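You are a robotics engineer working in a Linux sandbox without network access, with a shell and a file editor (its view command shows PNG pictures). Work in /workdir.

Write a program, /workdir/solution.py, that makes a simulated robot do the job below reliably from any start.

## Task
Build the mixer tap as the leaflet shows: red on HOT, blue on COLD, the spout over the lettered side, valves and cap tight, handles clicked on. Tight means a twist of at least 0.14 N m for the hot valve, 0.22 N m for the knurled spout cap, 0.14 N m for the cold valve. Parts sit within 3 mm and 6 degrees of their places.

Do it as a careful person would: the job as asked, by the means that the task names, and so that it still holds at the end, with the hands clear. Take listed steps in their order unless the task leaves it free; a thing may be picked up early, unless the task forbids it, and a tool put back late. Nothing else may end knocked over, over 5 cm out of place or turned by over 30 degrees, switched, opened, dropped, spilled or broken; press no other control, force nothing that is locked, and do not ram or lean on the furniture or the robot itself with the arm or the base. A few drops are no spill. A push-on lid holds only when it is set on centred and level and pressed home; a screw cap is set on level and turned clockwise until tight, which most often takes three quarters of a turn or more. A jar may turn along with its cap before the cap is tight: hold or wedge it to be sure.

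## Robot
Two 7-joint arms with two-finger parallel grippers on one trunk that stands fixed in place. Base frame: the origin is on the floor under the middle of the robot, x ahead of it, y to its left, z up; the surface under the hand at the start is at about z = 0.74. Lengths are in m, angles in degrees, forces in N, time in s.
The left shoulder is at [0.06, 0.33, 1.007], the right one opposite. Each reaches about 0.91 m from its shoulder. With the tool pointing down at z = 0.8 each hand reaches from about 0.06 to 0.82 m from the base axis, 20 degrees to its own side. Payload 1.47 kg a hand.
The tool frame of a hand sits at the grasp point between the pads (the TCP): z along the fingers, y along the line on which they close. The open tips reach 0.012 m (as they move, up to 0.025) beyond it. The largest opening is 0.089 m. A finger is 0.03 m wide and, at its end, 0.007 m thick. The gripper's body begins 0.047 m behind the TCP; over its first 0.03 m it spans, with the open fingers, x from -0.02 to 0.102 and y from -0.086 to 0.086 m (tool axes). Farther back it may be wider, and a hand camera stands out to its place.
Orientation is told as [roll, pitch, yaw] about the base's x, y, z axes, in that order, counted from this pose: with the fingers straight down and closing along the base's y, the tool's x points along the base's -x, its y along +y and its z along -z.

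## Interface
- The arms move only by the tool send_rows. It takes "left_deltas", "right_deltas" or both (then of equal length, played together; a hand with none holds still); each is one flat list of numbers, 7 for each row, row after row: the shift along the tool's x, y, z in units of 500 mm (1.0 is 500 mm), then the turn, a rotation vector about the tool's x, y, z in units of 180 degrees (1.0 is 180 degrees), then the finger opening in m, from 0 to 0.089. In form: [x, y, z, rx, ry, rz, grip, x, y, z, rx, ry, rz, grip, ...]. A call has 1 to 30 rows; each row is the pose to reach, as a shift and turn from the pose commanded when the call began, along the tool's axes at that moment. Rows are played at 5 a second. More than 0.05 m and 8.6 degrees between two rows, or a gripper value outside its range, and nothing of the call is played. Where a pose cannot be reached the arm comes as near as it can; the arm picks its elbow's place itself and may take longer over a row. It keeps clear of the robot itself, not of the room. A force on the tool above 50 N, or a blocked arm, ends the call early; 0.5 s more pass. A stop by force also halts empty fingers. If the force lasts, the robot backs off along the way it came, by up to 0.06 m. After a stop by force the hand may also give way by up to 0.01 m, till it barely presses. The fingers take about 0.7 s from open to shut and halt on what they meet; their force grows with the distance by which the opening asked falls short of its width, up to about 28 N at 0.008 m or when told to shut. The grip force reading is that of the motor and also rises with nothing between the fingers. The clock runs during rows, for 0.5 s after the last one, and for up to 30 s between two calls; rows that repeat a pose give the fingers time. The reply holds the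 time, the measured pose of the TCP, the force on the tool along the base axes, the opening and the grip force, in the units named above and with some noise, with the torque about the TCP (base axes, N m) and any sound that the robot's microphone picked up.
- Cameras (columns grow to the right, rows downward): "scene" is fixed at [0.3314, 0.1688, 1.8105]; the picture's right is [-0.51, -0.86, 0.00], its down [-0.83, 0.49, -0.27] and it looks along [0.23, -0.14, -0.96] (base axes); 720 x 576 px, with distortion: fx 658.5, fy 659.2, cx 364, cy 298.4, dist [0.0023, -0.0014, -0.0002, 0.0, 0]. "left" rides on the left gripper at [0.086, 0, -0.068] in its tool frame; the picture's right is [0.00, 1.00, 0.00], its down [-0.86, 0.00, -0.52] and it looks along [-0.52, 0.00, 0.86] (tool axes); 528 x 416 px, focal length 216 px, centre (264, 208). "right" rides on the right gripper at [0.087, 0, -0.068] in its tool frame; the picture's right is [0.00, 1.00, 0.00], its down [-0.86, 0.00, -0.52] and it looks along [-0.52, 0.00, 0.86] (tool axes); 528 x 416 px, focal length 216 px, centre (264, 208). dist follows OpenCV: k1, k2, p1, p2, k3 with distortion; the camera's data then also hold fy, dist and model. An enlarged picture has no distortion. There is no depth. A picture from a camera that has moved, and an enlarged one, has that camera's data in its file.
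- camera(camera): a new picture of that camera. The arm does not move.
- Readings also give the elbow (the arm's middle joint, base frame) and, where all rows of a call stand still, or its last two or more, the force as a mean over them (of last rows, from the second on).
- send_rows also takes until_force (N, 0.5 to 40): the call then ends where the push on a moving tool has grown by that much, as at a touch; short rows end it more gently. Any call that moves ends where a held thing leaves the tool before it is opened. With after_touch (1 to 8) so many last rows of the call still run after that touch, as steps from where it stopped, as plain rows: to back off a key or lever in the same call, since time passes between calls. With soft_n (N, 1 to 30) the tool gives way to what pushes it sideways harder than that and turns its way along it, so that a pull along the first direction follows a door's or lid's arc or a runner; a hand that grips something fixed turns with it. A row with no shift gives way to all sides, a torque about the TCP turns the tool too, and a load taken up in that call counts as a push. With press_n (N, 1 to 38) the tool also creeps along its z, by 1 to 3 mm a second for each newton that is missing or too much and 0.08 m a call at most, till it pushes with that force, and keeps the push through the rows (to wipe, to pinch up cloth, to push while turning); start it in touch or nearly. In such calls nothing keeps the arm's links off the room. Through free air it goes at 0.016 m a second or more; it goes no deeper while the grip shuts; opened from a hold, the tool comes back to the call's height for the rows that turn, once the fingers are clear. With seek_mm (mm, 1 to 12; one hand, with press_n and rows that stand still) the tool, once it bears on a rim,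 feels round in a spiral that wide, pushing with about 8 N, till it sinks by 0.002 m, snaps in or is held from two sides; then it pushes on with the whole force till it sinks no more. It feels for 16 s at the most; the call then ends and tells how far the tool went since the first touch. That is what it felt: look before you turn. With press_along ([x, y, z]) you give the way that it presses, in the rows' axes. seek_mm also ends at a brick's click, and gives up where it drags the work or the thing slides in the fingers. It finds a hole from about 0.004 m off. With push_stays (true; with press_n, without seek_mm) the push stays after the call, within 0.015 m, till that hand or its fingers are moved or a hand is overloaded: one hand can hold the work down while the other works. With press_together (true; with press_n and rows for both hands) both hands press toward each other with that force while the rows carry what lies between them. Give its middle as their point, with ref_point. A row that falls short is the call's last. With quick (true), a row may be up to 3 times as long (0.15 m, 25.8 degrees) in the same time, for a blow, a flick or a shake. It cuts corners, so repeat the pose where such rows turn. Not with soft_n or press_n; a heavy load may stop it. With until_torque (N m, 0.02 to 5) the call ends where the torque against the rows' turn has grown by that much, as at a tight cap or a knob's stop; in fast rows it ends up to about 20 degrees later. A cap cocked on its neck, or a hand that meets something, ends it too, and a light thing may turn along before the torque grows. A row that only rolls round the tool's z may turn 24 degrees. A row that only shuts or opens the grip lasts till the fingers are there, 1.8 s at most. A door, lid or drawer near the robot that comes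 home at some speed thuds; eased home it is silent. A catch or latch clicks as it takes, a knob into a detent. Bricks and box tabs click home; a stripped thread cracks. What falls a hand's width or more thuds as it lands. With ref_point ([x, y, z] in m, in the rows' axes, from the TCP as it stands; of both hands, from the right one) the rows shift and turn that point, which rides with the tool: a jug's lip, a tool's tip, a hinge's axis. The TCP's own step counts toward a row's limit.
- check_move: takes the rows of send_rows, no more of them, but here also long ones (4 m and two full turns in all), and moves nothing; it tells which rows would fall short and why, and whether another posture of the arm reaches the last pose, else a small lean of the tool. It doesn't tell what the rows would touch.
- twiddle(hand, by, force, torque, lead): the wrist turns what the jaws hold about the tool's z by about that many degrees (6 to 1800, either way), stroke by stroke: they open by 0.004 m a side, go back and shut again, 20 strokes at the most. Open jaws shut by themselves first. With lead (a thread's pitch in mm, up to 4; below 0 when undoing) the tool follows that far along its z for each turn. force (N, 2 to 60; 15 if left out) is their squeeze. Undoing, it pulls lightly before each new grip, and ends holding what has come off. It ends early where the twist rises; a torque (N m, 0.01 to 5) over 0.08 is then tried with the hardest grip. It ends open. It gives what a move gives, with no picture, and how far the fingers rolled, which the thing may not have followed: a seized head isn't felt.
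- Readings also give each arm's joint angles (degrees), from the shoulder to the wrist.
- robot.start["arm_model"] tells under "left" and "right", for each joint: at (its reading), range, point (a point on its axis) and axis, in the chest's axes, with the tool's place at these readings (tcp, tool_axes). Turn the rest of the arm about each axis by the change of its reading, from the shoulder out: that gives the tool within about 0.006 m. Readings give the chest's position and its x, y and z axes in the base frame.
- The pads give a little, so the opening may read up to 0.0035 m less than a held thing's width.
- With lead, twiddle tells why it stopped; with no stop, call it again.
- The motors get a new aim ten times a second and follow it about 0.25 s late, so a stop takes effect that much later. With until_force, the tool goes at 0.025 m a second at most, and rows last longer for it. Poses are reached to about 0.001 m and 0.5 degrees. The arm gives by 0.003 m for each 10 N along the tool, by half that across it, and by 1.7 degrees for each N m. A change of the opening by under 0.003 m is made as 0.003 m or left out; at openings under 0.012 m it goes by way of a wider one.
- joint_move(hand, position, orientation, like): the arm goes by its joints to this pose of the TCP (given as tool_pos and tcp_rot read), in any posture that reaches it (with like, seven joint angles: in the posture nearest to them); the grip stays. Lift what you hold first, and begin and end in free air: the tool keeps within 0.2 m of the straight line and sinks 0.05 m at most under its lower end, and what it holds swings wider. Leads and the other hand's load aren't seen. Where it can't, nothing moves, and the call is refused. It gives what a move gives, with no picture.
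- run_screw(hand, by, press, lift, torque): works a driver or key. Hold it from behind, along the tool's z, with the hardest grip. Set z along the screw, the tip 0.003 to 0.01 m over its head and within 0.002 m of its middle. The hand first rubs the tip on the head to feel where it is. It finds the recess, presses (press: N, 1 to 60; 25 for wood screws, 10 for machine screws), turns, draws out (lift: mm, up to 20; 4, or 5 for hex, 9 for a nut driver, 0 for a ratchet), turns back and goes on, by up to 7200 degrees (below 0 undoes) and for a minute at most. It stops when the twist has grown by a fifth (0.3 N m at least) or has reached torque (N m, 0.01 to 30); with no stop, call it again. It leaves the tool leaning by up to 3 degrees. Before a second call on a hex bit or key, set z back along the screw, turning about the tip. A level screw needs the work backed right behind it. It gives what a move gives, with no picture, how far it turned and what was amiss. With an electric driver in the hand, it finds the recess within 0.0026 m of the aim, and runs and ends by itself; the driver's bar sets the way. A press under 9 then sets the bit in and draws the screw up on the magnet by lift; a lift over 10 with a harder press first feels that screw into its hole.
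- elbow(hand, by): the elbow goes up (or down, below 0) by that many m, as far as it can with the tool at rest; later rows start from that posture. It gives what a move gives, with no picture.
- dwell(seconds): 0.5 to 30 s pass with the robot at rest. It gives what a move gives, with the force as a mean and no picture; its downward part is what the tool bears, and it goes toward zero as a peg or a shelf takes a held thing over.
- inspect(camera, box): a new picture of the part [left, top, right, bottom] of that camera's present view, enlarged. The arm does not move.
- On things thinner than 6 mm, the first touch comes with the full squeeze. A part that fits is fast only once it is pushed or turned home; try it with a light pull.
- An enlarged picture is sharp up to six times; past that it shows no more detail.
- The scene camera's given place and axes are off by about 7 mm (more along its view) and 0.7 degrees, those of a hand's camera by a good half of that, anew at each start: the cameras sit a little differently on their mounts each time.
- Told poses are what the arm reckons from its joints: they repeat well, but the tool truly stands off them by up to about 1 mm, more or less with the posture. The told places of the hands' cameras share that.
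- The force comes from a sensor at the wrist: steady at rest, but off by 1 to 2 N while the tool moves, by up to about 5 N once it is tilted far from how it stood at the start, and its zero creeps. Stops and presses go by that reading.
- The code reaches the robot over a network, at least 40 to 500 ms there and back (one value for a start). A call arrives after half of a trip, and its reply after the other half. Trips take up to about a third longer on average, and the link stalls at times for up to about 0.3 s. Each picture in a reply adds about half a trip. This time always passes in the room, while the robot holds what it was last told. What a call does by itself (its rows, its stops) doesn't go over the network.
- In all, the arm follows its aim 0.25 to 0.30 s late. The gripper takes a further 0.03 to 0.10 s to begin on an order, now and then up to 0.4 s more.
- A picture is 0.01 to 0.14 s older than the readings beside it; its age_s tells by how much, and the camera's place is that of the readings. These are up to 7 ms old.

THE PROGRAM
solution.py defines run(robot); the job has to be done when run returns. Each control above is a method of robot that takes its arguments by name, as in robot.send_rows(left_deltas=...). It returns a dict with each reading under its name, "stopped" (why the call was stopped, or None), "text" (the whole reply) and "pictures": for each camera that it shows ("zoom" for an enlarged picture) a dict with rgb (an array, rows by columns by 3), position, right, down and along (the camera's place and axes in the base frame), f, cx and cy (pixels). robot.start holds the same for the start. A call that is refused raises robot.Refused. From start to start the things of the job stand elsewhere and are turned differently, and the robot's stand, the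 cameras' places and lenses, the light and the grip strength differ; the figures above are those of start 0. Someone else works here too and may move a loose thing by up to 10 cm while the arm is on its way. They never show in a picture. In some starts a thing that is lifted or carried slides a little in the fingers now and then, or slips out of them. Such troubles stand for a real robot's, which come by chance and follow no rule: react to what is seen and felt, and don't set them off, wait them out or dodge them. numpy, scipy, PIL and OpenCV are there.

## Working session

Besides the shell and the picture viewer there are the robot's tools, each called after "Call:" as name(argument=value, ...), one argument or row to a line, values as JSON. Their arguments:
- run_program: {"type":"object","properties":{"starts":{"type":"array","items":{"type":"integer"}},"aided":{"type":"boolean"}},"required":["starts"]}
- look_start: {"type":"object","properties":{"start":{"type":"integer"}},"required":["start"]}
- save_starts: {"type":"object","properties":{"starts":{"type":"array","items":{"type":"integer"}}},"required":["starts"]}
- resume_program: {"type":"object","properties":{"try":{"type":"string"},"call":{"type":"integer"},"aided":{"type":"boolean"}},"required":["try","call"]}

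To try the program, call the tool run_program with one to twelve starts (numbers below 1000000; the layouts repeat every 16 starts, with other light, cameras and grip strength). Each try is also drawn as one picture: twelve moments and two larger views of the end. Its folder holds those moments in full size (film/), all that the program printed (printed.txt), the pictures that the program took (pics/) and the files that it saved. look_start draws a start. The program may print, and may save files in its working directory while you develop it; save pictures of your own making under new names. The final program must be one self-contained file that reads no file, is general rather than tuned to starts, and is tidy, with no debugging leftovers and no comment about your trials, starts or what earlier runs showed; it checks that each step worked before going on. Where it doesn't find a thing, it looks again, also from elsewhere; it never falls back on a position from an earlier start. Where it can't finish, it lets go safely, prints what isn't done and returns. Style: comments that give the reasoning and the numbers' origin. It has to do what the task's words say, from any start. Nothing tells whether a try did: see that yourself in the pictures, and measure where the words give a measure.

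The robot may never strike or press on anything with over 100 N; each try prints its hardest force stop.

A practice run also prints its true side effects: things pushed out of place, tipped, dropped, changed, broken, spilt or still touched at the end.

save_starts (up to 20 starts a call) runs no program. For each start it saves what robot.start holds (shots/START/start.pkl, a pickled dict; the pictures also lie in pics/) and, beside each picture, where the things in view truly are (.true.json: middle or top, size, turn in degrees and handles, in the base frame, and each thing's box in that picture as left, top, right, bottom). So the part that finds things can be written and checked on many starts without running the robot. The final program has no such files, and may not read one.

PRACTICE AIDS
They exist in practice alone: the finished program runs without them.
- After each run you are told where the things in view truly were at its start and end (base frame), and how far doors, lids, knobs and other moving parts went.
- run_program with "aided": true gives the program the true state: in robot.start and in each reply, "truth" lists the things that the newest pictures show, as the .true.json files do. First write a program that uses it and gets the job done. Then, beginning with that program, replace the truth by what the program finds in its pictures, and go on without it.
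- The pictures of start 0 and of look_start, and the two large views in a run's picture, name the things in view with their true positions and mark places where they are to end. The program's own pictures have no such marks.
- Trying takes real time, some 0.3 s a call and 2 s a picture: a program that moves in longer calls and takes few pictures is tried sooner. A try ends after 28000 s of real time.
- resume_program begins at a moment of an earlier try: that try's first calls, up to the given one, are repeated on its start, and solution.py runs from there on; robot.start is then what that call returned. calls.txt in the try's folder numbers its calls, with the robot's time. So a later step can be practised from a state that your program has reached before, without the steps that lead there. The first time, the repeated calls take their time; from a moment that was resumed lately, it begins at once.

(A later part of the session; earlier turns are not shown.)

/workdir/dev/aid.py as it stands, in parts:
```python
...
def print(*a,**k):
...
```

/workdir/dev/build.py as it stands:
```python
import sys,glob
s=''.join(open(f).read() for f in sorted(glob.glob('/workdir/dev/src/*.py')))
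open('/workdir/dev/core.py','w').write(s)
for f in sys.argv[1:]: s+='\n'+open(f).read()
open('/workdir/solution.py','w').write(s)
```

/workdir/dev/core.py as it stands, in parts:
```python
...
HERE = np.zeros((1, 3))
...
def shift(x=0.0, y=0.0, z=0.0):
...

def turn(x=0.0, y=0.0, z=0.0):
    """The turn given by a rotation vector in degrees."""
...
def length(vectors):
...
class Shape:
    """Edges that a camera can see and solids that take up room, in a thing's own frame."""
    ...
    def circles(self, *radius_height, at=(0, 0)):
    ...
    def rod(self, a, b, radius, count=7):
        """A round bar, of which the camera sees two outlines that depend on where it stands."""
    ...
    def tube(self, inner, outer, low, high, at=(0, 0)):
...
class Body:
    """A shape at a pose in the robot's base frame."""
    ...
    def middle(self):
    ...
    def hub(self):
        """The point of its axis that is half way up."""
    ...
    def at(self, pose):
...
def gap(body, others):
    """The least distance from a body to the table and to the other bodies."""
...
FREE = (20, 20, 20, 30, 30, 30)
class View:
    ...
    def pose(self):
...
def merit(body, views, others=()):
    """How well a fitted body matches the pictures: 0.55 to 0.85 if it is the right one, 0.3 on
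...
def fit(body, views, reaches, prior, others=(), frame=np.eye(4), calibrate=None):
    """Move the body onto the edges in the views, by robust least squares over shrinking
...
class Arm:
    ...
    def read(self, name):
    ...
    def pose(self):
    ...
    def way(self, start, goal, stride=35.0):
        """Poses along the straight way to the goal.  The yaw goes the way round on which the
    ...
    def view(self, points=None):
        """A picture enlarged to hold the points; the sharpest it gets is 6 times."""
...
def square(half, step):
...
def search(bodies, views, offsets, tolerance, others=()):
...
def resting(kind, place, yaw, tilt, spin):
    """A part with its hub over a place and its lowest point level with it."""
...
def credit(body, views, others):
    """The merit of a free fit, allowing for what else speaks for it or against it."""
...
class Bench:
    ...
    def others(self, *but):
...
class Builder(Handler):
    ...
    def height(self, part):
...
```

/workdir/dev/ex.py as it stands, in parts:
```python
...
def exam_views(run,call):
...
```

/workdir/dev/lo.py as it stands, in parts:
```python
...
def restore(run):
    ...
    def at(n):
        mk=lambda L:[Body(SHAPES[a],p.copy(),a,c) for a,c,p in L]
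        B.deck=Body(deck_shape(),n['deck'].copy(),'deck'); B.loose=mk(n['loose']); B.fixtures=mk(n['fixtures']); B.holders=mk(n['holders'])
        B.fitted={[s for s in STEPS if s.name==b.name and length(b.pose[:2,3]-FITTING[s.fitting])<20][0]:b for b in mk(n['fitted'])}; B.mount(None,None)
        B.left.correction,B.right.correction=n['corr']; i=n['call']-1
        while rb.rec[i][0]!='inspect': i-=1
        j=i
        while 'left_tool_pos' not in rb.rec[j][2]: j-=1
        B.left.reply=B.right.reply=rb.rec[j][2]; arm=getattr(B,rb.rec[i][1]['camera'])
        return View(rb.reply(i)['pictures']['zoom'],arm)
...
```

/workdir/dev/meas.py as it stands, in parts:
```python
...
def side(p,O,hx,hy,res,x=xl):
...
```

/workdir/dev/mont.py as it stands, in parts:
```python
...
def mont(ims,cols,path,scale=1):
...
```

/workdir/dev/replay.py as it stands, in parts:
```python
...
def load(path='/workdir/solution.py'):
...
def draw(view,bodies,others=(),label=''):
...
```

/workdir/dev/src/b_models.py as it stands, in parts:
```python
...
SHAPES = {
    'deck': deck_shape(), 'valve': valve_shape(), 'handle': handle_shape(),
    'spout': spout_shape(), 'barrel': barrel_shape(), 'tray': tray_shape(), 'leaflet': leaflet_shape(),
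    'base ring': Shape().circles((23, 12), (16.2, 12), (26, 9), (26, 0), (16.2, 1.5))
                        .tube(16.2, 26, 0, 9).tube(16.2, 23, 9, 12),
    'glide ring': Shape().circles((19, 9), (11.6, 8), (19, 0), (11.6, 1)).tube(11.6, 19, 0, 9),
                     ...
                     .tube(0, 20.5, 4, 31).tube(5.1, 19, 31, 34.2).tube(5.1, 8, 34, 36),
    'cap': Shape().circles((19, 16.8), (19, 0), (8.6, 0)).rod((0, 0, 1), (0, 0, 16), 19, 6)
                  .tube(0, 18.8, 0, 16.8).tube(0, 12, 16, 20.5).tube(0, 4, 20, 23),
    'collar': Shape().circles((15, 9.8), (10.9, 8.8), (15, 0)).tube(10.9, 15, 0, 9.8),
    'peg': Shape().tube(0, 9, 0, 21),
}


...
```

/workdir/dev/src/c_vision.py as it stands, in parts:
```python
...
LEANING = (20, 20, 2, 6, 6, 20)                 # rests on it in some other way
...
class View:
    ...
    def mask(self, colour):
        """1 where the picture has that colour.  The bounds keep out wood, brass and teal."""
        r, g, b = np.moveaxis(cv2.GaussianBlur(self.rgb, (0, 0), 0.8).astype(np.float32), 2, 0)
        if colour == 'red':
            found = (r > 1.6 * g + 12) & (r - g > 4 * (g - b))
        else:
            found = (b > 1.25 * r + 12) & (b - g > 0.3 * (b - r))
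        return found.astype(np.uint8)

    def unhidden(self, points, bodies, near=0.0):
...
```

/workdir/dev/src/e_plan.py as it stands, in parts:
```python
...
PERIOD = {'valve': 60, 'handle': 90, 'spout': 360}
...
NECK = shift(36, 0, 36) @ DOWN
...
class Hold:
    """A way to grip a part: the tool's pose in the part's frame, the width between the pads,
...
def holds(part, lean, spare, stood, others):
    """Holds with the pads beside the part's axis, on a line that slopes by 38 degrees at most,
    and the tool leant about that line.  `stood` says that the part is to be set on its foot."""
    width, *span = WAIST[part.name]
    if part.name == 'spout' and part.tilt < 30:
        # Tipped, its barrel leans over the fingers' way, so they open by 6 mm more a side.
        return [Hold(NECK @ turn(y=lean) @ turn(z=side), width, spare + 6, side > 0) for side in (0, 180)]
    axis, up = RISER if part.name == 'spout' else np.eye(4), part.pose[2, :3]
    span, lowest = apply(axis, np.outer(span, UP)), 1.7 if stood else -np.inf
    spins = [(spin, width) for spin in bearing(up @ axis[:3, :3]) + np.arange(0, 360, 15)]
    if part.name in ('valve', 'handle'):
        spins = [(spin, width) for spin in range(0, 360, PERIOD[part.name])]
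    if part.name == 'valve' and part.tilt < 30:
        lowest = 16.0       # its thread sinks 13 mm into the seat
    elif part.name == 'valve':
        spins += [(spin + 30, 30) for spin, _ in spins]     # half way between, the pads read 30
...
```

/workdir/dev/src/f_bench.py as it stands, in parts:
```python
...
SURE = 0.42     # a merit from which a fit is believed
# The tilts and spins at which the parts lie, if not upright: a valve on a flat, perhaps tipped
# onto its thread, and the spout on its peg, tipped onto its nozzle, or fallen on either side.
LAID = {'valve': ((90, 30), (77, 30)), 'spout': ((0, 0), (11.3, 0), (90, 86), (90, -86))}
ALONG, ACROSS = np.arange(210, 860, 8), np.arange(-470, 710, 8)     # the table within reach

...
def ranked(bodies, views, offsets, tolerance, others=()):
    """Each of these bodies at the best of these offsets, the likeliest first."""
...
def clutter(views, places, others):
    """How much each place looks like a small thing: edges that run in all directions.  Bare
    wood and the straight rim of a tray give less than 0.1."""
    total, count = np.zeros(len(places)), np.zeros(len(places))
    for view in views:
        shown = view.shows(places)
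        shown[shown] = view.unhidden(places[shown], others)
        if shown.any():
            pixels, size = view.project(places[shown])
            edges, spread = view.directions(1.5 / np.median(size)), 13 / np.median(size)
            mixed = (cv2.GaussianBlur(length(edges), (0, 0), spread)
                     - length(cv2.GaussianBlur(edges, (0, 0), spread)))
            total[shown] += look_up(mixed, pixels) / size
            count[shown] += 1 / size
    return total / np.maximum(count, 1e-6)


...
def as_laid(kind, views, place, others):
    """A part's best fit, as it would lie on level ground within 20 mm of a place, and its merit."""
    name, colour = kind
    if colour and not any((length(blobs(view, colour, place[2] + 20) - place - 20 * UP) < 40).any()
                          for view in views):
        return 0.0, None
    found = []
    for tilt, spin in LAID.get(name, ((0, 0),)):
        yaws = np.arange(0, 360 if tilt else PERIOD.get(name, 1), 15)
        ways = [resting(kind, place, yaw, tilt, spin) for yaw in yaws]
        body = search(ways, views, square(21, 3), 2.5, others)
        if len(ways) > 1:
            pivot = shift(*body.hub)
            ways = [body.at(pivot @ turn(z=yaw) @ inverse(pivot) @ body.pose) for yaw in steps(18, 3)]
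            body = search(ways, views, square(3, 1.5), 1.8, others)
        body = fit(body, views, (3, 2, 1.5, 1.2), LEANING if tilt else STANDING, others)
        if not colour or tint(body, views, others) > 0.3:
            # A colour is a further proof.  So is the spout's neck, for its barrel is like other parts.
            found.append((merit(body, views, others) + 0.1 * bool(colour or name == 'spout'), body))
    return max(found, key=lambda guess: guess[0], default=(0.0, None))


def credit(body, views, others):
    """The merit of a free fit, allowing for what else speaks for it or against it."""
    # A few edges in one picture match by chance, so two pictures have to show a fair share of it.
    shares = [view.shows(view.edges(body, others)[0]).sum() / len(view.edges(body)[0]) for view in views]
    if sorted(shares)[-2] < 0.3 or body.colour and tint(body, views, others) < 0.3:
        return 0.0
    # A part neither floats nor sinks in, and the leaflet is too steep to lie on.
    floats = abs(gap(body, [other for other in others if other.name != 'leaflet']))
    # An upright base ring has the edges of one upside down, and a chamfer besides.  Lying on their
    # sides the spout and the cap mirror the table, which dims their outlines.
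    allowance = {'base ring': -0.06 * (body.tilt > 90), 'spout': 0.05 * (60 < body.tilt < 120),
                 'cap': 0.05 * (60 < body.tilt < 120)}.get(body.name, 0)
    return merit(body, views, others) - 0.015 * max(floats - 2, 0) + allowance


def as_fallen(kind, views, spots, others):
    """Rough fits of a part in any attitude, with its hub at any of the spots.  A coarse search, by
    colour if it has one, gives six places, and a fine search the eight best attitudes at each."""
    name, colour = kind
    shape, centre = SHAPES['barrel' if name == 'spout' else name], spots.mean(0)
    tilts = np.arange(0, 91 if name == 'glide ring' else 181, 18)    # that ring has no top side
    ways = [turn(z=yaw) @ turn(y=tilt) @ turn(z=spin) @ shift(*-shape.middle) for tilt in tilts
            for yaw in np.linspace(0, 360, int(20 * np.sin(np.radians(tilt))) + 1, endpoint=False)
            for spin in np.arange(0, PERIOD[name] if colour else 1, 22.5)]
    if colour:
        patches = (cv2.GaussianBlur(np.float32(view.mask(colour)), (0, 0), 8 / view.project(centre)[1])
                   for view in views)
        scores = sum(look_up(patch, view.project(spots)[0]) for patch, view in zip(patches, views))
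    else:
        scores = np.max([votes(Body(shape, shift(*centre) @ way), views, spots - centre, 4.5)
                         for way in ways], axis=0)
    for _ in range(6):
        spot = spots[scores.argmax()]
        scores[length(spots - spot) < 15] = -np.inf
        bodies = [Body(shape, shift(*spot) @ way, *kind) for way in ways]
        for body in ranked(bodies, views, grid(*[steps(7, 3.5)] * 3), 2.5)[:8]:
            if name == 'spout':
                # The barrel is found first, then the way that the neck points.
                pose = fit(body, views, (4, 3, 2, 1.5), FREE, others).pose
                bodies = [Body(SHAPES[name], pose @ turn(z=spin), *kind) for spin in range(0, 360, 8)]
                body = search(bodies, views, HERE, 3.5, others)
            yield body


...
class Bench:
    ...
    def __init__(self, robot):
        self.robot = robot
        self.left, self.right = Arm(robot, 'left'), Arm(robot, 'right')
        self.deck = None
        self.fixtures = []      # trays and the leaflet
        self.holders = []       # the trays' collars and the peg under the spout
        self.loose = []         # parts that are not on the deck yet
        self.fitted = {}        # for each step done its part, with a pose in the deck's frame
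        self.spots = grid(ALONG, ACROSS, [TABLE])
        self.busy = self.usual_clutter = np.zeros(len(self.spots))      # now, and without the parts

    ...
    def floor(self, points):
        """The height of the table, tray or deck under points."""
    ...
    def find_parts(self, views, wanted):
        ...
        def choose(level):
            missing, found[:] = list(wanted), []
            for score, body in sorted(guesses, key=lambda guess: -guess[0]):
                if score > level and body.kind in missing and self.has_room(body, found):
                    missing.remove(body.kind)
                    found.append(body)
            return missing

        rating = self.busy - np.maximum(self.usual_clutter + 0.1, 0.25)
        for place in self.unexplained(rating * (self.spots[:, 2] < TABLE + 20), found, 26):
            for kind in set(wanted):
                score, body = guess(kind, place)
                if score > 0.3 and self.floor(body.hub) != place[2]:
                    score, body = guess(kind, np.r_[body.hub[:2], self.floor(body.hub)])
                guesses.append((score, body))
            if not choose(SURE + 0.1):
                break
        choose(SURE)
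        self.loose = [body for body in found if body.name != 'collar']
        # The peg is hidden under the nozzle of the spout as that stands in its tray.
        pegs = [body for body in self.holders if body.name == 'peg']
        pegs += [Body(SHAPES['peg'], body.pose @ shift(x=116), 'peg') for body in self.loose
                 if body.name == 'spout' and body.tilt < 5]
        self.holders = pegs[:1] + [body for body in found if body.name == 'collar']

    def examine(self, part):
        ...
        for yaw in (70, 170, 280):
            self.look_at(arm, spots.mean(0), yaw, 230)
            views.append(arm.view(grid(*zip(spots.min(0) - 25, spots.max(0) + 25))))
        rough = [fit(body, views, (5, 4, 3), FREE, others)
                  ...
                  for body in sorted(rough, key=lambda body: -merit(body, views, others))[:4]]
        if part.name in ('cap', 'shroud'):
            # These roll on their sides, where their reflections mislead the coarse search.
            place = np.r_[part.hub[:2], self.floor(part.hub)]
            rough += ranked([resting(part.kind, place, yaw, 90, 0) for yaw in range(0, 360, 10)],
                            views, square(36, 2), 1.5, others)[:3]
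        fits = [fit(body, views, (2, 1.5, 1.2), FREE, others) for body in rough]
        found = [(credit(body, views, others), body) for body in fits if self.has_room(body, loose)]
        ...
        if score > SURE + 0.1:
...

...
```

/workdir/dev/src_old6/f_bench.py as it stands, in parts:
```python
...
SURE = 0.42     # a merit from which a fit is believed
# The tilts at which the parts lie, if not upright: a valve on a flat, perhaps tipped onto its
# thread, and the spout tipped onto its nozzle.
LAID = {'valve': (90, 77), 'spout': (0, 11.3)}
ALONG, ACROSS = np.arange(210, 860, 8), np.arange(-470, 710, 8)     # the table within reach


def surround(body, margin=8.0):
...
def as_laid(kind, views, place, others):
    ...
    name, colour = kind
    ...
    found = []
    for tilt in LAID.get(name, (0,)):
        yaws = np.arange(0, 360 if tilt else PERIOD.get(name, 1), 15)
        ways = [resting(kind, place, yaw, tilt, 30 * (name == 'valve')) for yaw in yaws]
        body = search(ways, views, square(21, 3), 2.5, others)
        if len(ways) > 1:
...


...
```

Call:
run_program(
  starts=[120,121,122,123,125,127],
)

```text
start 120: the program ran to its end; ended at 1068 s after 470 calls; force stops 0; side effects: none; picture: runs/026_start120/film.png
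truly, at the start (base frame, m): marble tap deck middle [0.553, 0.089, 0.794], turned 17.0 degrees; chrome base ring middle [0.53, 0.322, 0.75], turned -90.0 degrees; chrome shroud middle [0.516, 0.51, 0.762], turned 0.0 degrees; chrome base ring middle [0.53, -0.122, 0.75], turned -90.0 degrees; chrome shroud middle [0.53, -0.292, 0.762], turned -90.0 degrees; white glide ring middle [0.625, 0.412, 0.748], turned -90.0 degrees; swan neck spout middle [0.65, -0.267, 0.779], turned 0.0 degrees; hot valve middle [0.525, 0.45, 0.757], turned -47.0 degrees; hot cross handle middle [0.625, 0.322, 0.758], turned -90.0 degrees; cold valve middle [0.426, -0.145, 0.753], turned -174.0 degrees; cold cross handle middle [0.625, -0.122, 0.758], turned -90.0 degrees; knurled spout cap middle [0.625, 0.497, 0.755], turned -90.0 degrees; second tap tray middle [0.605, -0.212, 0.753], turned -90.0 degrees; first tap tray middle [0.605, 0.412, 0.747], turned -90.0 degrees
truly, at the end (base frame, m): marble tap deck middle [0.553, 0.089, 0.794], turned 17.0 degrees; chrome base ring middle [0.53, 0.322, 0.75], turned -90.0 degrees; chrome shroud middle [0.516, 0.51, 0.762], turned 0.0 degrees; chrome base ring middle [0.53, -0.122, 0.75], turned -90.0 degrees; chrome shroud middle [0.53, -0.292, 0.762], turned -90.0 degrees; white glide ring middle [0.549, 0.102, 0.786], turned -118.0 degrees; swan neck spout middle [0.573, 0.052, 0.824], turned 25.0 degrees; hot valve middle [0.525, 0.45, 0.757], turned -47.0 degrees; hot cross handle middle [0.625, 0.322, 0.758], turned -90.0 degrees; cold valve middle [0.426, -0.145, 0.753], turned -174.0 degrees; cold cross handle middle [0.625, -0.122, 0.758], turned -90.0 degrees; knurled spout cap middle [0.369, -0.048, 0.751], turned 38.0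 degrees; first tap tray middle [0.605, 0.412, 0.747], turned -90.0 degrees; second tap tray middle [0.605, -0.212, 0.753], turned -90.0 degrees
2 fitted

start 121: the program ran to its end; ended at 861 s after 384 calls; force stops 0; side effects: none; picture: runs/026_start121/film.png
truly, at the start (base frame, m): marble tap deck middle [0.581, 0.195, 0.794], turned -38.0 degrees; chrome base ring middle [0.567, 0.432, 0.75], turned -96.0 degrees; chrome shroud middle [0.553, 0.645, 0.762], turned 63.0 degrees; chrome base ring middle [0.57, -0.027, 0.75], turned -91.0 degrees; chrome shroud middle [0.569, -0.197, 0.762], turned -91.0 degrees; white glide ring middle [0.67, 0.513, 0.748], turned -96.0 degrees; swan neck spout middle [0.689, -0.173, 0.779], turned -1.0 degrees; hot valve middle [0.487, 0.452, 0.753], turned -9.0 degrees; hot cross handle middle [0.661, 0.423, 0.758], turned -96.0 degrees; cold valve middle [0.496, -0.052, 0.756], turned 80.0 degrees; cold cross handle middle [0.665, -0.028, 0.758], turned -91.0 degrees; knurled spout cap middle [0.679, 0.597, 0.755], turned -96.0 degrees; second tap tray middle [0.645, -0.118, 0.753], turned -91.0 degrees
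truly, at the end (base frame, m): marble tap deck middle [0.581, 0.195, 0.794], turned -38.0 degrees; chrome base ring middle [0.567, 0.432, 0.75], turned -96.0 degrees; chrome shroud middle [0.553, 0.645, 0.762], turned 63.0 degrees; chrome base ring middle [0.57, -0.027, 0.75], turned -91.0 degrees; chrome shroud middle [0.569, -0.197, 0.762], turned -91.0 degrees; white glide ring middle [0.59, 0.206, 0.785], turned -123.0 degrees; swan neck spout middle [0.556, 0.164, 0.825], turned -39.0 degrees; hot valve middle [0.487, 0.452, 0.753], turned -9.0 degrees; hot cross handle middle [0.662, 0.423, 0.758], turned -92.0 degrees; cold valve middle [0.496, -0.052, 0.756], turned 80.0 degrees; cold cross handle middle [0.665, -0.028, 0.758], turned -91.0 degrees; knurled spout cap middle [0.59, 0.206, 0.846], turned -14.0 degrees; first tap tray middle [0.65, 0.514, 0.747], turned -96.0 degrees
3 fitted

start 122: the program ran to its end; ended at 726 s after 292 calls; force stops 0; side effects: none; picture: runs/026_start122/film.png
truly, at the start (base frame, m): marble tap deck middle [0.635, 0.104, 0.794], turned 8.0 degrees; chrome base ring middle [0.518, 0.312, 0.75], turned -101.0 degrees; chrome shroud middle [0.533, 0.527, 0.762], turned 1.0 degrees; chrome base ring middle [0.58, -0.122, 0.75], turned -90.0 degrees; chrome shroud middle [0.58, -0.292, 0.762], turned -90.0 degrees; white glide ring middle [0.628, 0.383, 0.748], turned -101.0 degrees; swan neck spout middle [0.7, -0.267, 0.779], turned 0.0 degrees; hot valve middle [0.515, 0.423, 0.757], turned 136.0 degrees; hot cross handle middle [0.611, 0.294, 0.758], turned -101.0 degrees; cold valve middle [0.447, -0.165, 0.753], turned -14.0 degrees; cold cross handle middle [0.675, -0.122, 0.758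], turned -90.0 degrees; knurled spout cap middle [0.644, 0.466, 0.755], turned -101.0 degrees; second tap tray middle [0.655, -0.212, 0.753], turned -90.0 degrees; first tap tray middle [0.608, 0.387, 0.747], turned -101.0 degrees
truly, at the end (base frame, m): marble tap deck middle [0.635, 0.104, 0.794], turned 8.0 degrees; chrome base ring middle [0.518, 0.312, 0.75], turned -101.0 degrees; chrome shroud middle [0.533, 0.527, 0.762], turned 1.0 degrees; chrome base ring middle [0.58, -0.122, 0.75], turned -90.0 degrees; chrome shroud middle [0.58, -0.292, 0.762], turned -90.0 degrees; white glide ring middle [0.634, 0.119, 0.785], turned -124.0 degrees; swan neck spout middle [0.64, 0.064, 0.825], turned 7.0 degrees; hot valve middle [0.515, 0.423, 0.757], turned 136.0 degrees; hot cross handle middle [0.611, 0.294, 0.758], turned -101.0 degrees; cold valve middle [0.447, -0.165, 0.753], turned -14.0 degrees; cold cross handle middle [0.675, -0.122, 0.758], turned -90.0 degrees; knurled spout cap middle [0.633, 0.118, 0.846], turned -137.0 degrees; first tap tray middle [0.608, 0.387, 0.747], turned -101.0 degrees; second tap tray middle [0.655, -0.212, 0.753], turned -90.0 degrees
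3 fitted

start 123: the program ran to its end; ended at 649 s after 271 calls; force stops 0; side effects: none; picture: runs/026_start123/film.png
truly, at the start (base frame, m): marble tap deck middle [0.656, 0.234, 0.794], turned -158.0 degrees; chrome base ring middle [0.58, 0.422, 0.75], turned -90.0 degrees; chrome shroud middle [0.364, 0.474, 0.758], turned -113.0 degrees; chrome base ring middle [0.58, -0.022, 0.75], turned -90.0 degrees; chrome shroud middle [0.58, -0.192, 0.762], turned -90.0 degrees; white glide ring middle [0.675, 0.512, 0.748], turned -90.0 degrees; swan neck spout middle [0.7, -0.167, 0.779], turned 0.0 degrees; hot valve middle [0.552, 0.597, 0.757], turned 50.0 degrees; hot cross handle middle [0.675, 0.422, 0.758], turned -90.0 degrees; cold valve middle [0.451, -0.05, 0.753], turned 174.0 degrees; cold cross handle middle [0.675, -0.022, 0.758], turned -90.0 degrees; knurled spout cap middle [0.675, 0.597, 0.755], turned -90.0 degrees; second tap tray middle [0.655, -0.112, 0.753], turned -90.0 degrees
truly, at the end (base frame, m): marble tap deck middle [0.656, 0.234, 0.794], turned -158.0 degrees; chrome base ring middle [0.58, 0.422, 0.75], turned -90.0 degrees; chrome shroud middle [0.364, 0.474, 0.758], turned -113.0 degrees; chrome base ring middle [0.58, -0.022, 0.75], turned -90.0 degrees; chrome shroud middle [0.58, -0.192, 0.762], turned -90.0 degrees; white glide ring middle [0.662, 0.221, 0.785], turned -113.0 degrees; swan neck spout middle [0.672, -0.136, 0.771], turned 1.0 degrees; hot valve middle [0.552, 0.597, 0.757], turned 50.0 degrees; hot cross handle middle [0.675, 0.422, 0.758], turned -90.0 degrees; cold valve middle [0.451, -0.05, 0.753], turned 174.0 degrees; cold cross handle middle [0.675, -0.022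, 0.758], turned -90.0 degrees; knurled spout cap middle [0.675, 0.597, 0.755], turned -90.0 degrees; second tap tray middle [0.655, -0.112, 0.753], turned -90.0 degrees; first tap tray middle [0.655, 0.512, 0.747], turned -90.0 degrees; teal t-shirt middle [0.913, -0.211, 0.772], its own corners (two of the hem, then the upper outer ends) [[0.834, -0.215, 0.741], [0.906, -0.207, 0.741], [0.962, -0.309, 0.741], [0.858, -0.134, 0.741]], the middle of its top edge [0.997, -0.233, 0.745], 21% lying open
1 fitted

start 125: the program ran to its end; ended at 1341 s after 367 calls; force stops 0; side effects: none; picture: runs/026_start125/film.png
truly, at the start (base frame, m): marble tap deck middle [0.594, 0.152, 0.794], turned -95.0 degrees; chrome base ring middle [0.53, 0.372, 0.75], turned -90.0 degrees; chrome shroud middle [0.395, 0.392, 0.758], turned 170.0 degrees; chrome base ring middle [0.53, -0.072, 0.75], turned -90.0 degrees; chrome shroud middle [0.53, -0.242, 0.762], turned -90.0 degrees; white glide ring middle [0.625, 0.462, 0.748], turned -90.0 degrees; swan neck spout middle [0.65, -0.217, 0.779], turned 0.0 degrees; hot valve middle [0.49, 0.557, 0.757], turned 167.0 degrees; hot cross handle middle [0.625, 0.372, 0.758], turned -90.0 degrees; cold valve middle [0.454, -0.182, 0.756], turned 69.0 degrees; cold cross handle middle [0.625, -0.072, 0.758], turned -90.0 degrees; knurled spout cap middle [0.625, 0.547, 0.755], turned -90.0 degrees; second tap tray middle [0.605, -0.162, 0.753], turned -90.0 degrees; first tap tray middle [0.605, 0.462, 0.747], turned -90.0 degrees
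truly, at the end (base frame, m): marble tap deck middle [0.594, 0.152, 0.794], turned -95.0 degrees; chrome base ring middle [0.53, 0.372, 0.75], turned -90.0 degrees; chrome shroud middle [0.395, 0.392, 0.758], turned 170.0 degrees; chrome base ring middle [0.53, -0.072, 0.75], turned -90.0 degrees; chrome shroud middle [0.53, -0.242, 0.762], turned -90.0 degrees; white glide ring middle [0.608, 0.15, 0.785], turned -128.0 degrees; swan neck spout middle [0.65, -0.217, 0.779], turned 0.0 degrees; hot valve middle [0.49, 0.557, 0.757], turned 167.0 degrees; hot cross handle middle [0.625, 0.372, 0.758], turned -90.0 degrees; cold valve middle [0.454, -0.182, 0.756], turned 69.0 degrees; cold cross handle middle [0.625, -0.072, 0.758], turned -90.0 degrees; knurled spout cap middle [0.625, 0.547, 0.755], turned -90.0 degrees; first tap tray middle [0.605, 0.462, 0.747], turned -90.0 degrees
1 fitted

start 127: the program ran to its end; ended at 1294 s after 355 calls; force stops 0; side effects: none; picture: runs/026_start127/film.png
truly, at the start (base frame, m): marble tap deck middle [0.577, 0.058, 0.794], turned 4.0 degrees; chrome base ring middle [0.53, 0.272, 0.75], turned -90.0 degrees; chrome shroud middle [0.339, 0.294, 0.758], turned 137.0 degrees; chrome base ring middle [0.53, -0.172, 0.75], turned -90.0 degrees; chrome shroud middle [0.53, -0.342, 0.762], turned -90.0 degrees; white glide ring middle [0.625, 0.362, 0.748], turned -90.0 degrees; swan neck spout middle [0.65, -0.317, 0.779], turned 0.0 degrees; hot valve middle [0.424, 0.302, 0.753], turned -22.0 degrees; hot cross handle middle [0.625, 0.272, 0.758], turned -90.0 degrees; cold valve middle [0.504, -0.243, 0.757], turned -48.0 degrees; cold cross handle middle [0.625, -0.172, 0.758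], turned -90.0 degrees; knurled spout cap middle [0.625, 0.447, 0.755], turned -90.0 degrees; second tap tray middle [0.605, -0.262, 0.753], turned -90.0 degrees
truly, at the end (base frame, m): marble tap deck middle [0.577, 0.058, 0.794], turned 4.0 degrees; chrome base ring middle [0.53, 0.272, 0.75], turned -90.0 degrees; chrome shroud middle [0.339, 0.294, 0.758], turned 137.0 degrees; chrome base ring middle [0.53, -0.172, 0.75], turned -90.0 degrees; chrome shroud middle [0.53, -0.342, 0.762], turned -90.0 degrees; white glide ring middle [0.576, 0.072, 0.785], turned -116.0 degrees; swan neck spout middle [0.65, -0.317, 0.779], turned 0.0 degrees; hot valve middle [0.424, 0.302, 0.753], turned -22.0 degrees; hot cross handle middle [0.625, 0.272, 0.758], turned -90.0 degrees; cold valve middle [0.504, -0.243, 0.757], turned -48.0 degrees; cold cross handle middle [0.625, -0.172, 0.758], turned -90.0 degrees; knurled spout cap middle [0.625, 0.447, 0.755], turned -90.0 degrees; first tap tray middle [0.605, 0.362, 0.747], turned -90.0 degrees; second tap tray middle [0.605, -0.262, 0.753], turned -90.0 degrees; teal t-shirt middle [0.863, -0.36, 0.772], its own corners (two of the hem, then the upper outer ends) [[0.784, -0.365, 0.741], [0.856, -0.356, 0.741], [0.912, -0.459, 0.741], [0.808, -0.283, 0.741]], the middle of its top edge [0.947, -0.383, 0.745], 21% lying open
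1 fitted
```

```bash
cd /workdir; python3 dev/build.py; for s in 125 127 123 120; do echo "--- $s"; grep -E "^DROP|^examine|^FAILED|^survey|^plan.*(spout|cap)|^(gl|sp|cap|Look).*\.$|Trace|Error" runs/026_start$s/log.txt | sed -E 's/leaf[^ ]* tray[^ ]* tray[^ ]*//; s/(coll|base|shro|valv|hand|glid)\[[^ ]*//g; s/  +/ /g' | grep -v " 0.0 $" | cut -c1-150 | head -26; done
```

```text
--- 125
survey #74 spou[837,-259,758]99 cap[626,546,756] 
spout on the post: no way to grip the spout.
survey #137 cap[626,546,755] spou[846,-221,758]92
examine #145 spout [899.0, -223.0, 755.0] False 92 [0.45, 0.49, 0.53] 71s
examine #151 spout [850.0, -254.0, 773.0] False 0 [0.27, 0.27, 0.29] 70s
examine #159 spout [210.0, 514.0, 773.0] False 0 [0.37, 0.37, 0.37] 70s
examine #166 spout [608.0, 150.0, 773.0] False 0 [0.24, 0.25, 0.25] 77s
examine #174 spout [402.0, -470.0, 773.0] False 0 [0.27, 0.27, 0.28] 70s
examine #181 spout [818.0, -222.0, 773.0] False 0 [0.33, 0.33, 0.33] 61s
examine #189 spout [858.0, 202.0, 773.0] False 0 [0.39, 0.58, 0.62] 87s
examine #197 spout [450.0, -470.0, 773.0] False 0 [0.26, 0.26, 0.27] 57s
spout on the post: the spout is not to be seen.
survey #239 cap[626,545,756] spou[851,-319,758]93 
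examine #247 spout [902.0, -335.0, 755.0] False 93 [0.45, 0.46, 0.47] 62s
examine #253 spout [858.0, -254.0, 773.0] False 0 [0.3, 0.3, 0.32] 67s
examine #259 spout [858.0, -302.0, 773.0] False 0 [0.32, 0.32, 0.35] 64s
examine #267 spout [608.0, 150.0, 773.0] False 0 [0.25, 0.25, 0.25] 74s
examine #275 spout [818.0, -230.0, 773.0] False 0 [0.33, 0.33, 0.44] 63s
examine #281 spout [826.0, -334.0, 773.0] False 0 [0.32, 0.33, 0.36] 62s
examine #287 spout [818.0, -278.0, 773.0] False 0 [0.33, 0.33, 0.34] 67s
spout on the post: the spout is not to be seen.
survey #335 spou[834,-261,759]99 cap[626,546,756] 
examine #343 spout [886.0, -251.0, 755.0] False 99 [0.41, 0.43, 0.43] 62s
examine #349 spout [850.0, -254.0, 773.0] False 0 [0.28, 0.3, 0.39] 58s
examine #355 spout [810.0, -230.0, 773.0] False 0 [0.32, 0.38, 0.43] 62s
examine #363 spout [608.0, 150.0, 773.0] False 0 [0.25, 0.25, 0.26] 69s
--- 127
survey #75 cap[624,447,756] spou[835,-314,760]85 
spout on the post: no way to grip the spout.
survey #132 spou[382,695,759]96 cap[624,447,756] 
examine #138 spout [353.0, 740.0, 755.0] False 96 [0.29, 0.3, 0.3] 75s
examine #146 spout [858.0, -326.0, 773.0] False 0 [0.36, 0.37, 0.4] 70s
examine #154 spout [210.0, 530.0, 773.0] False 0 [0.39, 0.39, 0.4] 74s
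examine #161 spout [575.0, 73.0, 773.0] False 0 [0.28, 0.28, 0.31] 81s
examine #167 spout [266.0, 698.0, 773.0] False 0 [0.26, 0.26, 0.26] 70s
examine #175 spout [826.0, -358.0, 773.0] False 0 [0.36, 0.45, 0.5] 67s
examine #183 spout [418.0, 706.0, 773.0] False 0 [0.34, 0.34, 0.34] 66s
examine #191 spout [818.0, -302.0, 773.0] False 0 [0.46, 0.52, 0.52] 60s
spout on the post: the spout is not to be seen.
survey #233 cap[624,447,756] spou[415,715,757]87
examine #239 spout [418.0, 769.0, 755.0] False 87 [0.28, 0.28, 0.29] 59s
examine #247 spout [858.0, -334.0, 773.0] False 0 [0.33, 0.38, 0.44] 60s
examine #255 spout [266.0, 706.0, 773.0] False 0 [0.27, 0.27, 0.28] 62s
examine #262 spout [575.0, 72.0, 773.0] False 0 [0.24, 0.26, 0.26] 77s
examine #268 spout [786.0, 666.0, 773.0] False 0 [0.52, 0.53, 0.57] 65s
examine #276 spout [858.0, -454.0, 773.0] False 0 [0.35, 0.46, 0.59] 63s
examine #282 spout [858.0, -406.0, 773.0] True [925.0, -506.0, 769.0] 41 [0.48, 0.56, 0.56] 60s
spout on the post: no way to grip the spout.
survey #329 cap[624,447,756] spou[833,-314,758]86 
examine #337 spout [886.0, -303.0, 755.0] False 86 [0.39, 0.41, 0.51] 65s
examine #343 spout [842.0, -318.0, 773.0] False 0 [0.33, 0.45, 0.48] 68s
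examine #351 spout [575.0, 72.0, 773.0] False 0 [0.25, 0.25, 0.25] 77s
spout on the post: the spout is not to be seen.
--- 123
survey #74 peg[699,-228,755] cap[673,597,755] spou[700,-112,777]
plan right spout None 0 0.95 (18, 44.0, False, [-0.0, -0.0], [443.0, 235.0])
DROP spout at [677.0, -80.0, 794.0]
spout on the post: forced drop.
survey #144 peg[699,-228,755] spou[672,-82,780]11 cap[674,598,755]
examine #152 spout [672.0, -134.0, 770.0] True [671.0, -134.0, 770.0] 11 [0.69, 0.69, 0.69] 77s
plan right spout None 0 0.88 (18, 44.0, False, [11.0, -0.0], [447.0, 185.0])
spout on the post: the fingers met something beside the spout.
survey #196 peg[699,-228,755] spou[672,-82,780]11 cap[674,598,755] 
examine #204 spout [672.0, -134.0, 769.0] True [671.0, -134.0, 770.0] 11 [0.69, 0.69, 0.69] 74s
plan right spout None 0 0.88 (18, 44.0, False, [11.0, 0.0], [443.0, 235.0])
spout on the post: the fingers met something beside the spout.
survey #254 peg[699,-228,755] cap[674,597,755] spou[672,-82,779]11 
examine #262 spout [672.0, -135.0, 769.0] True [671.0, -134.0, 770.0] 11 [0.69, 0.69, 0.69] 70s
plan right spout None 0 0.3 (18, 44.0, True, [11.0, -0.0], [443.0, 235.0])
spout on the post: the fingers met something beside the spout.
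spout on the post: capped.
spout on the post: capped.
spout on the post: capped.
spout on the post: capped.
--- 120
survey #74 peg[651,-327,755] cap[625,498,756] spou[651,-211,777] 
plan right spout None 0 0.94 (18, 44.0, False, [0.0, -0.0], [516.0, 224.0])
plan left spout None 0 0.44 (18, 44.0, False, [8.0, -8.0], [549.0, 102.0])
DROP spout at [515.0, 224.0, 891.0]
spout on the post: forced drop.
survey #154 peg[651,-327,755] spou[513,221,776]11 cap[625,498,755] 
examine #161 spout [480.0, 181.0, 766.0] True [480.0, 181.0, 766.0] 12 [0.62, 0.62, 0.62] 79s
plan left spout None 0 0.61 (18, 44.0, False, [9.0, -7.0], [549.0, 103.0])
plan left cap None 0 1.0 (38, 52.0, False, [-0.0, -0.0], [549.0, 103.0])
DROP cap at [549.0, 103.0, 892.0]
cap on the post: forced drop.
survey #227 peg[651,-327,755] 
examine #234 cap [562.0, 26.0, 752.0] True [539.0, 60.0, 790.0] 1 [0.58, 0.58, 0.62] 17s
plan left cap None 0 0.03 (38, 45.0, False, [-1.0, -0.0], [549.0, 103.0])
plan left cap None 0 0.03 (38, 45.0, False, [-1.0, -0.0], [370.0, -50.0])
plan right cap None 0 0.03 (38, 45.0, False, [-1.0, -0.0], [450.0, 200.0])
plan left cap None -12 0.76 (38, 52.0, False, [6.0, -10.0], [370.0, -50.0])
plan right cap None -12 0.76 (38, 52.0, False, [6.0, -10.0], [490.0, 200.0])
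plan left cap None 0 0.9 (38, 52.0, False, [0.0, 0.0], [549.0, 103.0])
cap on the post: the cap does not go on.
survey #327 peg[651,-327,755] 
examine #333 cap [370.0, -54.0, 752.0] True [369.0, -49.0, 758.0] 0 [0.72, 0.73, 0.73] 13s
plan left cap None 0 0.96 (38, 52.0, False, [0.0, 0.0], [549.0, 103.0])
cap on the post: the cap does not go on.
survey #416 peg[651,-327,755] cap[367,-48,752]
examine #423 cap [367.0, -48.0, 752.0] True [369.0, -48.0, 758.0] 1 [0.72, 0.72, 0.72] 11s
```

```bash
cd /workdir/dev; cat > t28.py <<'E'
from ex import *
ims=[]
B,V,part=exam_views('026_start120',333); o=B.others()
flip=lambda b:b.at(b.pose@shift(z=16.8)@turn(x=180))
for b in (part,flip(part)):
    b=fit(b,V,(2,1.5,1.2),FREE,o); print(b.middle.round(1),round(b.tilt),round(merit(b,V,o),2),round(credit(b,V,o),2),round(gap(b,o),1))
ims+=[draw(V[1],[b],[])]
B,V,part=exam_views('026_start123',152); N=pickle.load(open('/workdir/runs/026_start123/notes.pkl','rb'))
first=[n for n in N if n['what']=='survey'][0]; sp=[p for a,c,p in first['loose'] if a=='spout'][0]
best=[]
for r in np.arange(8,12.1,.5):
    for h in np.arange(8,40,1.):
        S=Shape().circles((r,h)).rod((0,0,0),(0,0,h),r).tube(0,r,0,h); b=search([Body(S,sp)],V,square(2,.5),1.); best.append((merit(b,V),r,h,b))
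best.sort(key=lambda x:-x[0]); print([np.round(x[:3],2).tolist() for x in best[:4]])
ims+=[draw(v,[best[0][3],part],[]) for v in V[:2]]
mont(ims,3,'/workdir/pics/a.png')
# the handle's peg
B,V,part=exam_views('022_start103',992); N=pickle.load(open('/workdir/runs/022_start103/notes.pkl','rb'))
first=[n for n in N if n['what']=='survey'][0]; sp=[p for a,c,p in first['loose'] if a=='handle' and c=='blue'][0]; best=[]
for r in np.arange(2.5,6,.5):
    for h in np.arange(4,20,1.):
        S=Shape().circles((r,h)).rod((0,0,0),(0,0,h),r).tube(0,r,0,h); b=search([Body(S,sp)],V,square(2,.5),1.); best.append((merit(b,V),r,h,b))
best.sort(key=lambda x:-x[0]); print([np.round(x[:3],2).tolist() for x in best[:4]])
E
python3 t28.py
```

```text
[369.4 -49.3 757.7] 0 0.73 0.67 6.1
[369.4 -49.1 751.2] 179 0.64 0.64 -0.3
[[0.6, 10.5, 11.0], [0.6, 10.0, 10.0], [0.6, 10.5, 10.0], [0.58, 9.5, 11.0]]
[[0.53, 3.0, 5.0], [0.51, 3.0, 6.0], [0.5, 3.0, 4.0], [0.49, 4.0, 5.0]]
```

View /workdir/pics/a.png

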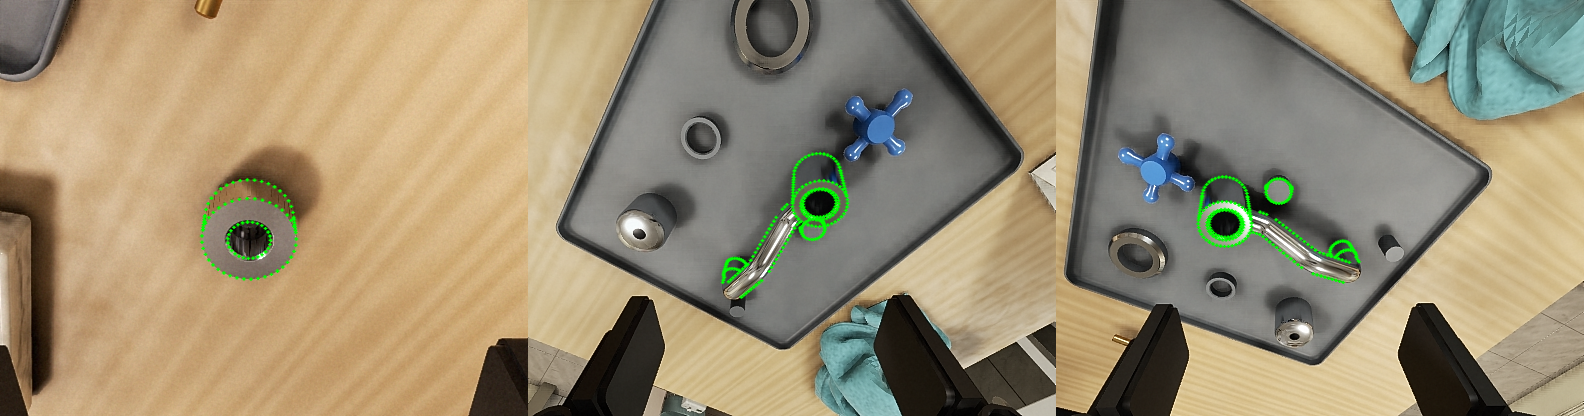

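```bash
cd /workdir/dev; cat > t29.py <<'E'
from ex import *
flip=lambda p:p@shift(z=16.8)@turn(x=180)
B,V,a=exam_views('026_start120',333); a.pose=flip(a.pose)
B2,V2,b=exam_views('022_start102',1046); b=fit(search([resting(('cap',None),np.array([404,-103,740.]),yaw,90,0) for yaw in range(0,360,10)],V2,square(6,1.5),1.5),V2,(2,1.5,1.2),FREE)
for cs in ([],[(8,0)],[(8.6,0)],[(9.2,0)],[(9.7,0)],[(8.5,1)],[(8,1.5)],[(9.6,0),(8.3,1.2)]):
    S=Shape().circles((19,16.8),(19,0),*cs).rod((0,0,1),(0,0,16),19,6).tube(8,18.8,0,13).tube(0,18.8,13,16.8).tube(0,12,16,20.5).tube(0,4,20,23)
    print(cs,[round(merit(fit(Body(S,p.pose),W,(2,1.5,1.2),FREE),W),2) for p,W in ((a,V),(b,V2))])
E
python3 t29.py | sed 's/np.float64//g'
```

```text
[] [(0.73), (0.52)]
[(8, 0)] [(0.64), (0.51)]
[(8.6, 0)] [(0.64), (0.51)]
[(9.2, 0)] [(0.66), (0.53)]
[(9.7, 0)] [(0.74), (0.53)]
[(8.5, 1)] [(0.69), (0.53)]
[(8, 1.5)] [(0.67), (0.53)]
[(9.6, 0), (8.3, 1.2)] [(0.72), (0.55)]
```

```bash
cd /workdir/dev; python3 - <<'E'
def sub(f,a,b):
    s=open(f'src/{f}').read(); assert s.count(a)==1,(f,a,s.count(a)); open(f'src/{f}','w').write(s.replace(a,b))
sub('b_models.py','(19, 0), (8.6, 0))','(19, 0), (9.7, 0))')
sub('b_models.py','''    'peg': Shape().tube(0, 9, 0, 21),
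}
''','''}
# A tray holds some parts on pegs: how far along the part's x each is, its radius and its height.
PEGS = {'spout': ((0, 10.5, 11), (116, 9, 21)), 'handle': ((0, 3.5, 6),)}
''')
sub('f_bench.py','''# The tilts and spins at which the parts lie, if not upright: a valve on a flat, perhaps tipped
# onto its thread, and the spout on its peg, tipped onto its nozzle, or fallen on either side.
LAID = {'valve': ((90, 30), (77, 30)), 'spout': ((0, 0), (11.3, 0), (90, 86), (90, -86))}
''','''# The tilts at which the parts lie, if not upright: a valve on a flat, perhaps tipped onto its
# thread, and the spout tipped onto its nozzle.
LAID = {'valve': (90, 77), 'spout': (0, 11.3)}
# The spins at which the chrome parts lie on their sides; the spout's nozzle is the thinner end.
ON_SIDE = {'cap': (0,), 'shroud': (0,), 'spout': (86, -86)}
''')
sub('f_bench.py','''    for tilt, spin in LAID.get(name, ((0, 0),)):
        yaws = np.arange(0, 360 if tilt else PERIOD.get(name, 1), 15)
        ways = [resting(kind, place, yaw, tilt, spin) for yaw in yaws]
''','''    for tilt in LAID.get(name, (0,)):
        yaws = np.arange(0, 360 if tilt else PERIOD.get(name, 1), 15)
        ways = [resting(kind, place, yaw, tilt, 30 * (name == 'valve')) for yaw in yaws]
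''')
sub('f_bench.py','''        rating = self.busy - np.maximum(self.usual_clutter + 0.1, 0.25)
''','''        # Places that were as cluttered without the parts come last.
        rating = (self.busy - 0.25) * np.where(self.busy > self.usual_clutter + 0.1, 1, 0.01)
''')
sub('f_bench.py','''        if part.name in ('cap', 'shroud'):
            # These roll on their sides, where their reflections mislead the coarse search.
            place = np.r_[part.hub[:2], self.floor(part.hub)]
            rough += ranked([resting(part.kind, place, yaw, 90, 0) for yaw in range(0, 360, 10)],
                            views, square(36, 2), 1.5, others)[:3]
''','''        if part.name == 'cap':      # its two rims are alike, so it may be the other way up
            rough += [body.at(body.pose @ shift(z=16.8) @ turn(x=180)) for body in rough[-4:]]
        rough += on_side(part.kind, views, np.r_[part.middle[:2], self.floor(part.middle)], others)
''')
sub('f_bench.py','''def as_fallen(kind, views, spots, others):
''','''def on_side(kind, views, place, others):
    """Rough fits of a chrome part that lies on its side on level ground near a place.  So it
    mirrors the table, which misleads a coarse search."""
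    ways = [resting(kind, HERE[0], yaw, 90, spin) for spin in ON_SIDE.get(kind[0], ()) for yaw in range(0, 360, 10)]
    ways = [way.at(shift(*(place - way.middle * (1, 1, 0))) @ way.pose) for way in ways]
    if kind[0] != 'spout':
        return ranked(ways, views, square(36, 2), 1.5, others)[:3]
    return [fit(body, views, (4, 3, 2), LEANING, others) for body in ranked(ways, views, square(80, 4), 2.5, others)[:4]]


def as_fallen(kind, views, spots, others):
''')
sub('f_bench.py','''        # The peg is hidden under the nozzle of the spout as that stands in its tray.
        pegs = [body for body in self.holders if body.name == 'peg']
        pegs += [Body(SHAPES['peg'], body.pose @ shift(x=116), 'peg') for body in self.loose
                 if body.name == 'spout' and body.tilt < 5]
        self.holders = pegs[:1] + [body for body in found if body.name == 'collar']
''','''        # The pegs are hidden under the parts as these first stand in their trays.
        pegs = [body for body in self.holders if body.name == 'peg'] or [
            Body(Shape().tube(0, radius, 0, height), body.pose @ shift(x=along), 'peg')
            for body in self.loose if body.tilt < 5 for along, radius, height in PEGS.get(body.name, ())]
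        self.holders = pegs + [body for body in found if body.name == 'collar']
''')
sub('f_bench.py',"# the trays' collars and the peg under the spout","# the trays' collars and pegs")
sub('f_bench.py','''    floats = abs(gap(body, [other for other in others if other.name != 'leaflet']))
''','''    astray = abs(gap(body, [other for other in others if other.name != 'leaflet']))
''')
sub('f_bench.py','''    return merit(body, views, others) - 0.015 * max(floats - 2, 0) + allowance
''','''    return merit(body, views, others) + allowance - 0.015 * (max(astray - 2, 0) + max(astray - 4, 0))
''')
sub('e_plan.py','''        # Tipped, its barrel leans over the fingers' way, so they open by 6 mm more a side.
        return [Hold(NECK @ turn(y=lean) @ turn(z=side), width, spare + 6, side > 0) for side in (0, 180)]
''','''        # Tipped, or under a leaning hand, its barrel is near the fingers' way, so they open wider.
        spare *= 2 if lean or part.tilt > 5 else 1
        return [Hold(NECK @ turn(y=lean) @ turn(z=side), width, spare, side > 0) for side in (0, 180)]
''')
sub('c_vision.py','''        """1 where the picture has that colour.  The bounds keep out wood, brass and teal."""
        r, g, b = np.moveaxis(cv2.GaussianBlur(self.rgb, (0, 0), 0.8).astype(np.float32), 2, 0)
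        if colour == 'red':
            found = (r > 1.6 * g + 12) & (r - g > 4 * (g - b))
        else:
            found = (b > 1.25 * r + 12) & (b - g > 0.3 * (b - r))
        return found.astype(np.uint8)
''','''        """1 where the picture is red, blue or green (teal too).  The bounds keep out wood and brass."""
        r, g, b = np.moveaxis(cv2.GaussianBlur(self.rgb, (0, 0), 0.8).astype(np.float32), 2, 0)
        if colour == 'red':
            found = (r > 1.6 * g + 12) & (r - g > 4 * (g - b))
        elif colour == 'blue':
            found = (b > 1.25 * r + 12) & (b - g > 0.3 * (b - r))
        else:
            found = (g > 1.25 * r + 12) & (b - g < 0.3 * (b - r))
        return found.astype(np.uint8)
''')
sub('f_bench.py','''                     - length(cv2.GaussianBlur(edges, (0, 0), spread)))
''','''                     - length(cv2.GaussianBlur(edges, (0, 0), spread)))
            mixed[cv2.GaussianBlur(np.float32(view.mask('green')), (0, 0), spread) > 0.2] = 0   # no part is
''')
E
sed -i "s/mk=lambda L:\[Body(SHAPES\[a\],p.copy(),a,c) for a,c,p in L\]/mk=lambda L:[Body(SHAPES.get(a) or Shape().tube(0,9,0,6),p.copy(),a,c) for a,c,p in L]/" lo.py
cd ..; python3 dev/build.py; cd dev; (python3 t26.py 026_start120:333 026_start120:234 102:1028 102:1046 102:1095 100:718 100:739 105:791 105:799 > /tmp/a.txt 2>&1 & python3 t26.py 107:987 107:1023 107:979 110:945 110:951 110:974 > /tmp/b.txt 2>&1; wait); cat /tmp/a.txt /tmp/b.txt | cut -c1-200
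```

```text
026_start120:333 cap True -> True [369. -49. 752.] 180 0.75 11s
026_start120:234 cap True -> True [539.  60. 784.] 180 0.65 15s
102:1028 cap True -> True [678. 464. 756.] 0 0.72 9s
102:1046 cap False -> True [ 404. -103.  758.] 91 0.58 9s
102:1095 cap False -> True [ 404. -103.  758.] 90 0.58 9s
100:718 spout False -> True [524.  89. 755.] 92 0.66 59s
100:739 spout False -> True [524.  89. 755.] 90 0.61 77s
105:791 spout False -> True [425. 110. 755.] 90 0.7 63s
105:799 spout False -> False  0 0.07 78s
107:987 spout False -> False  0 0.07 52s
107:1023 spout False -> False  0 0.0 55s
107:979 spout False -> True [507.  -2. 763.] 97 0.62 58s
110:945 spout False -> True [ 487. -141.  754.] 92 0.53 72s
110:951 spout False -> True [ 486. -141.  754.] 90 0.54 60s
110:974 spout False -> True [ 484. -142.  754.] 90 0.57 63s
```

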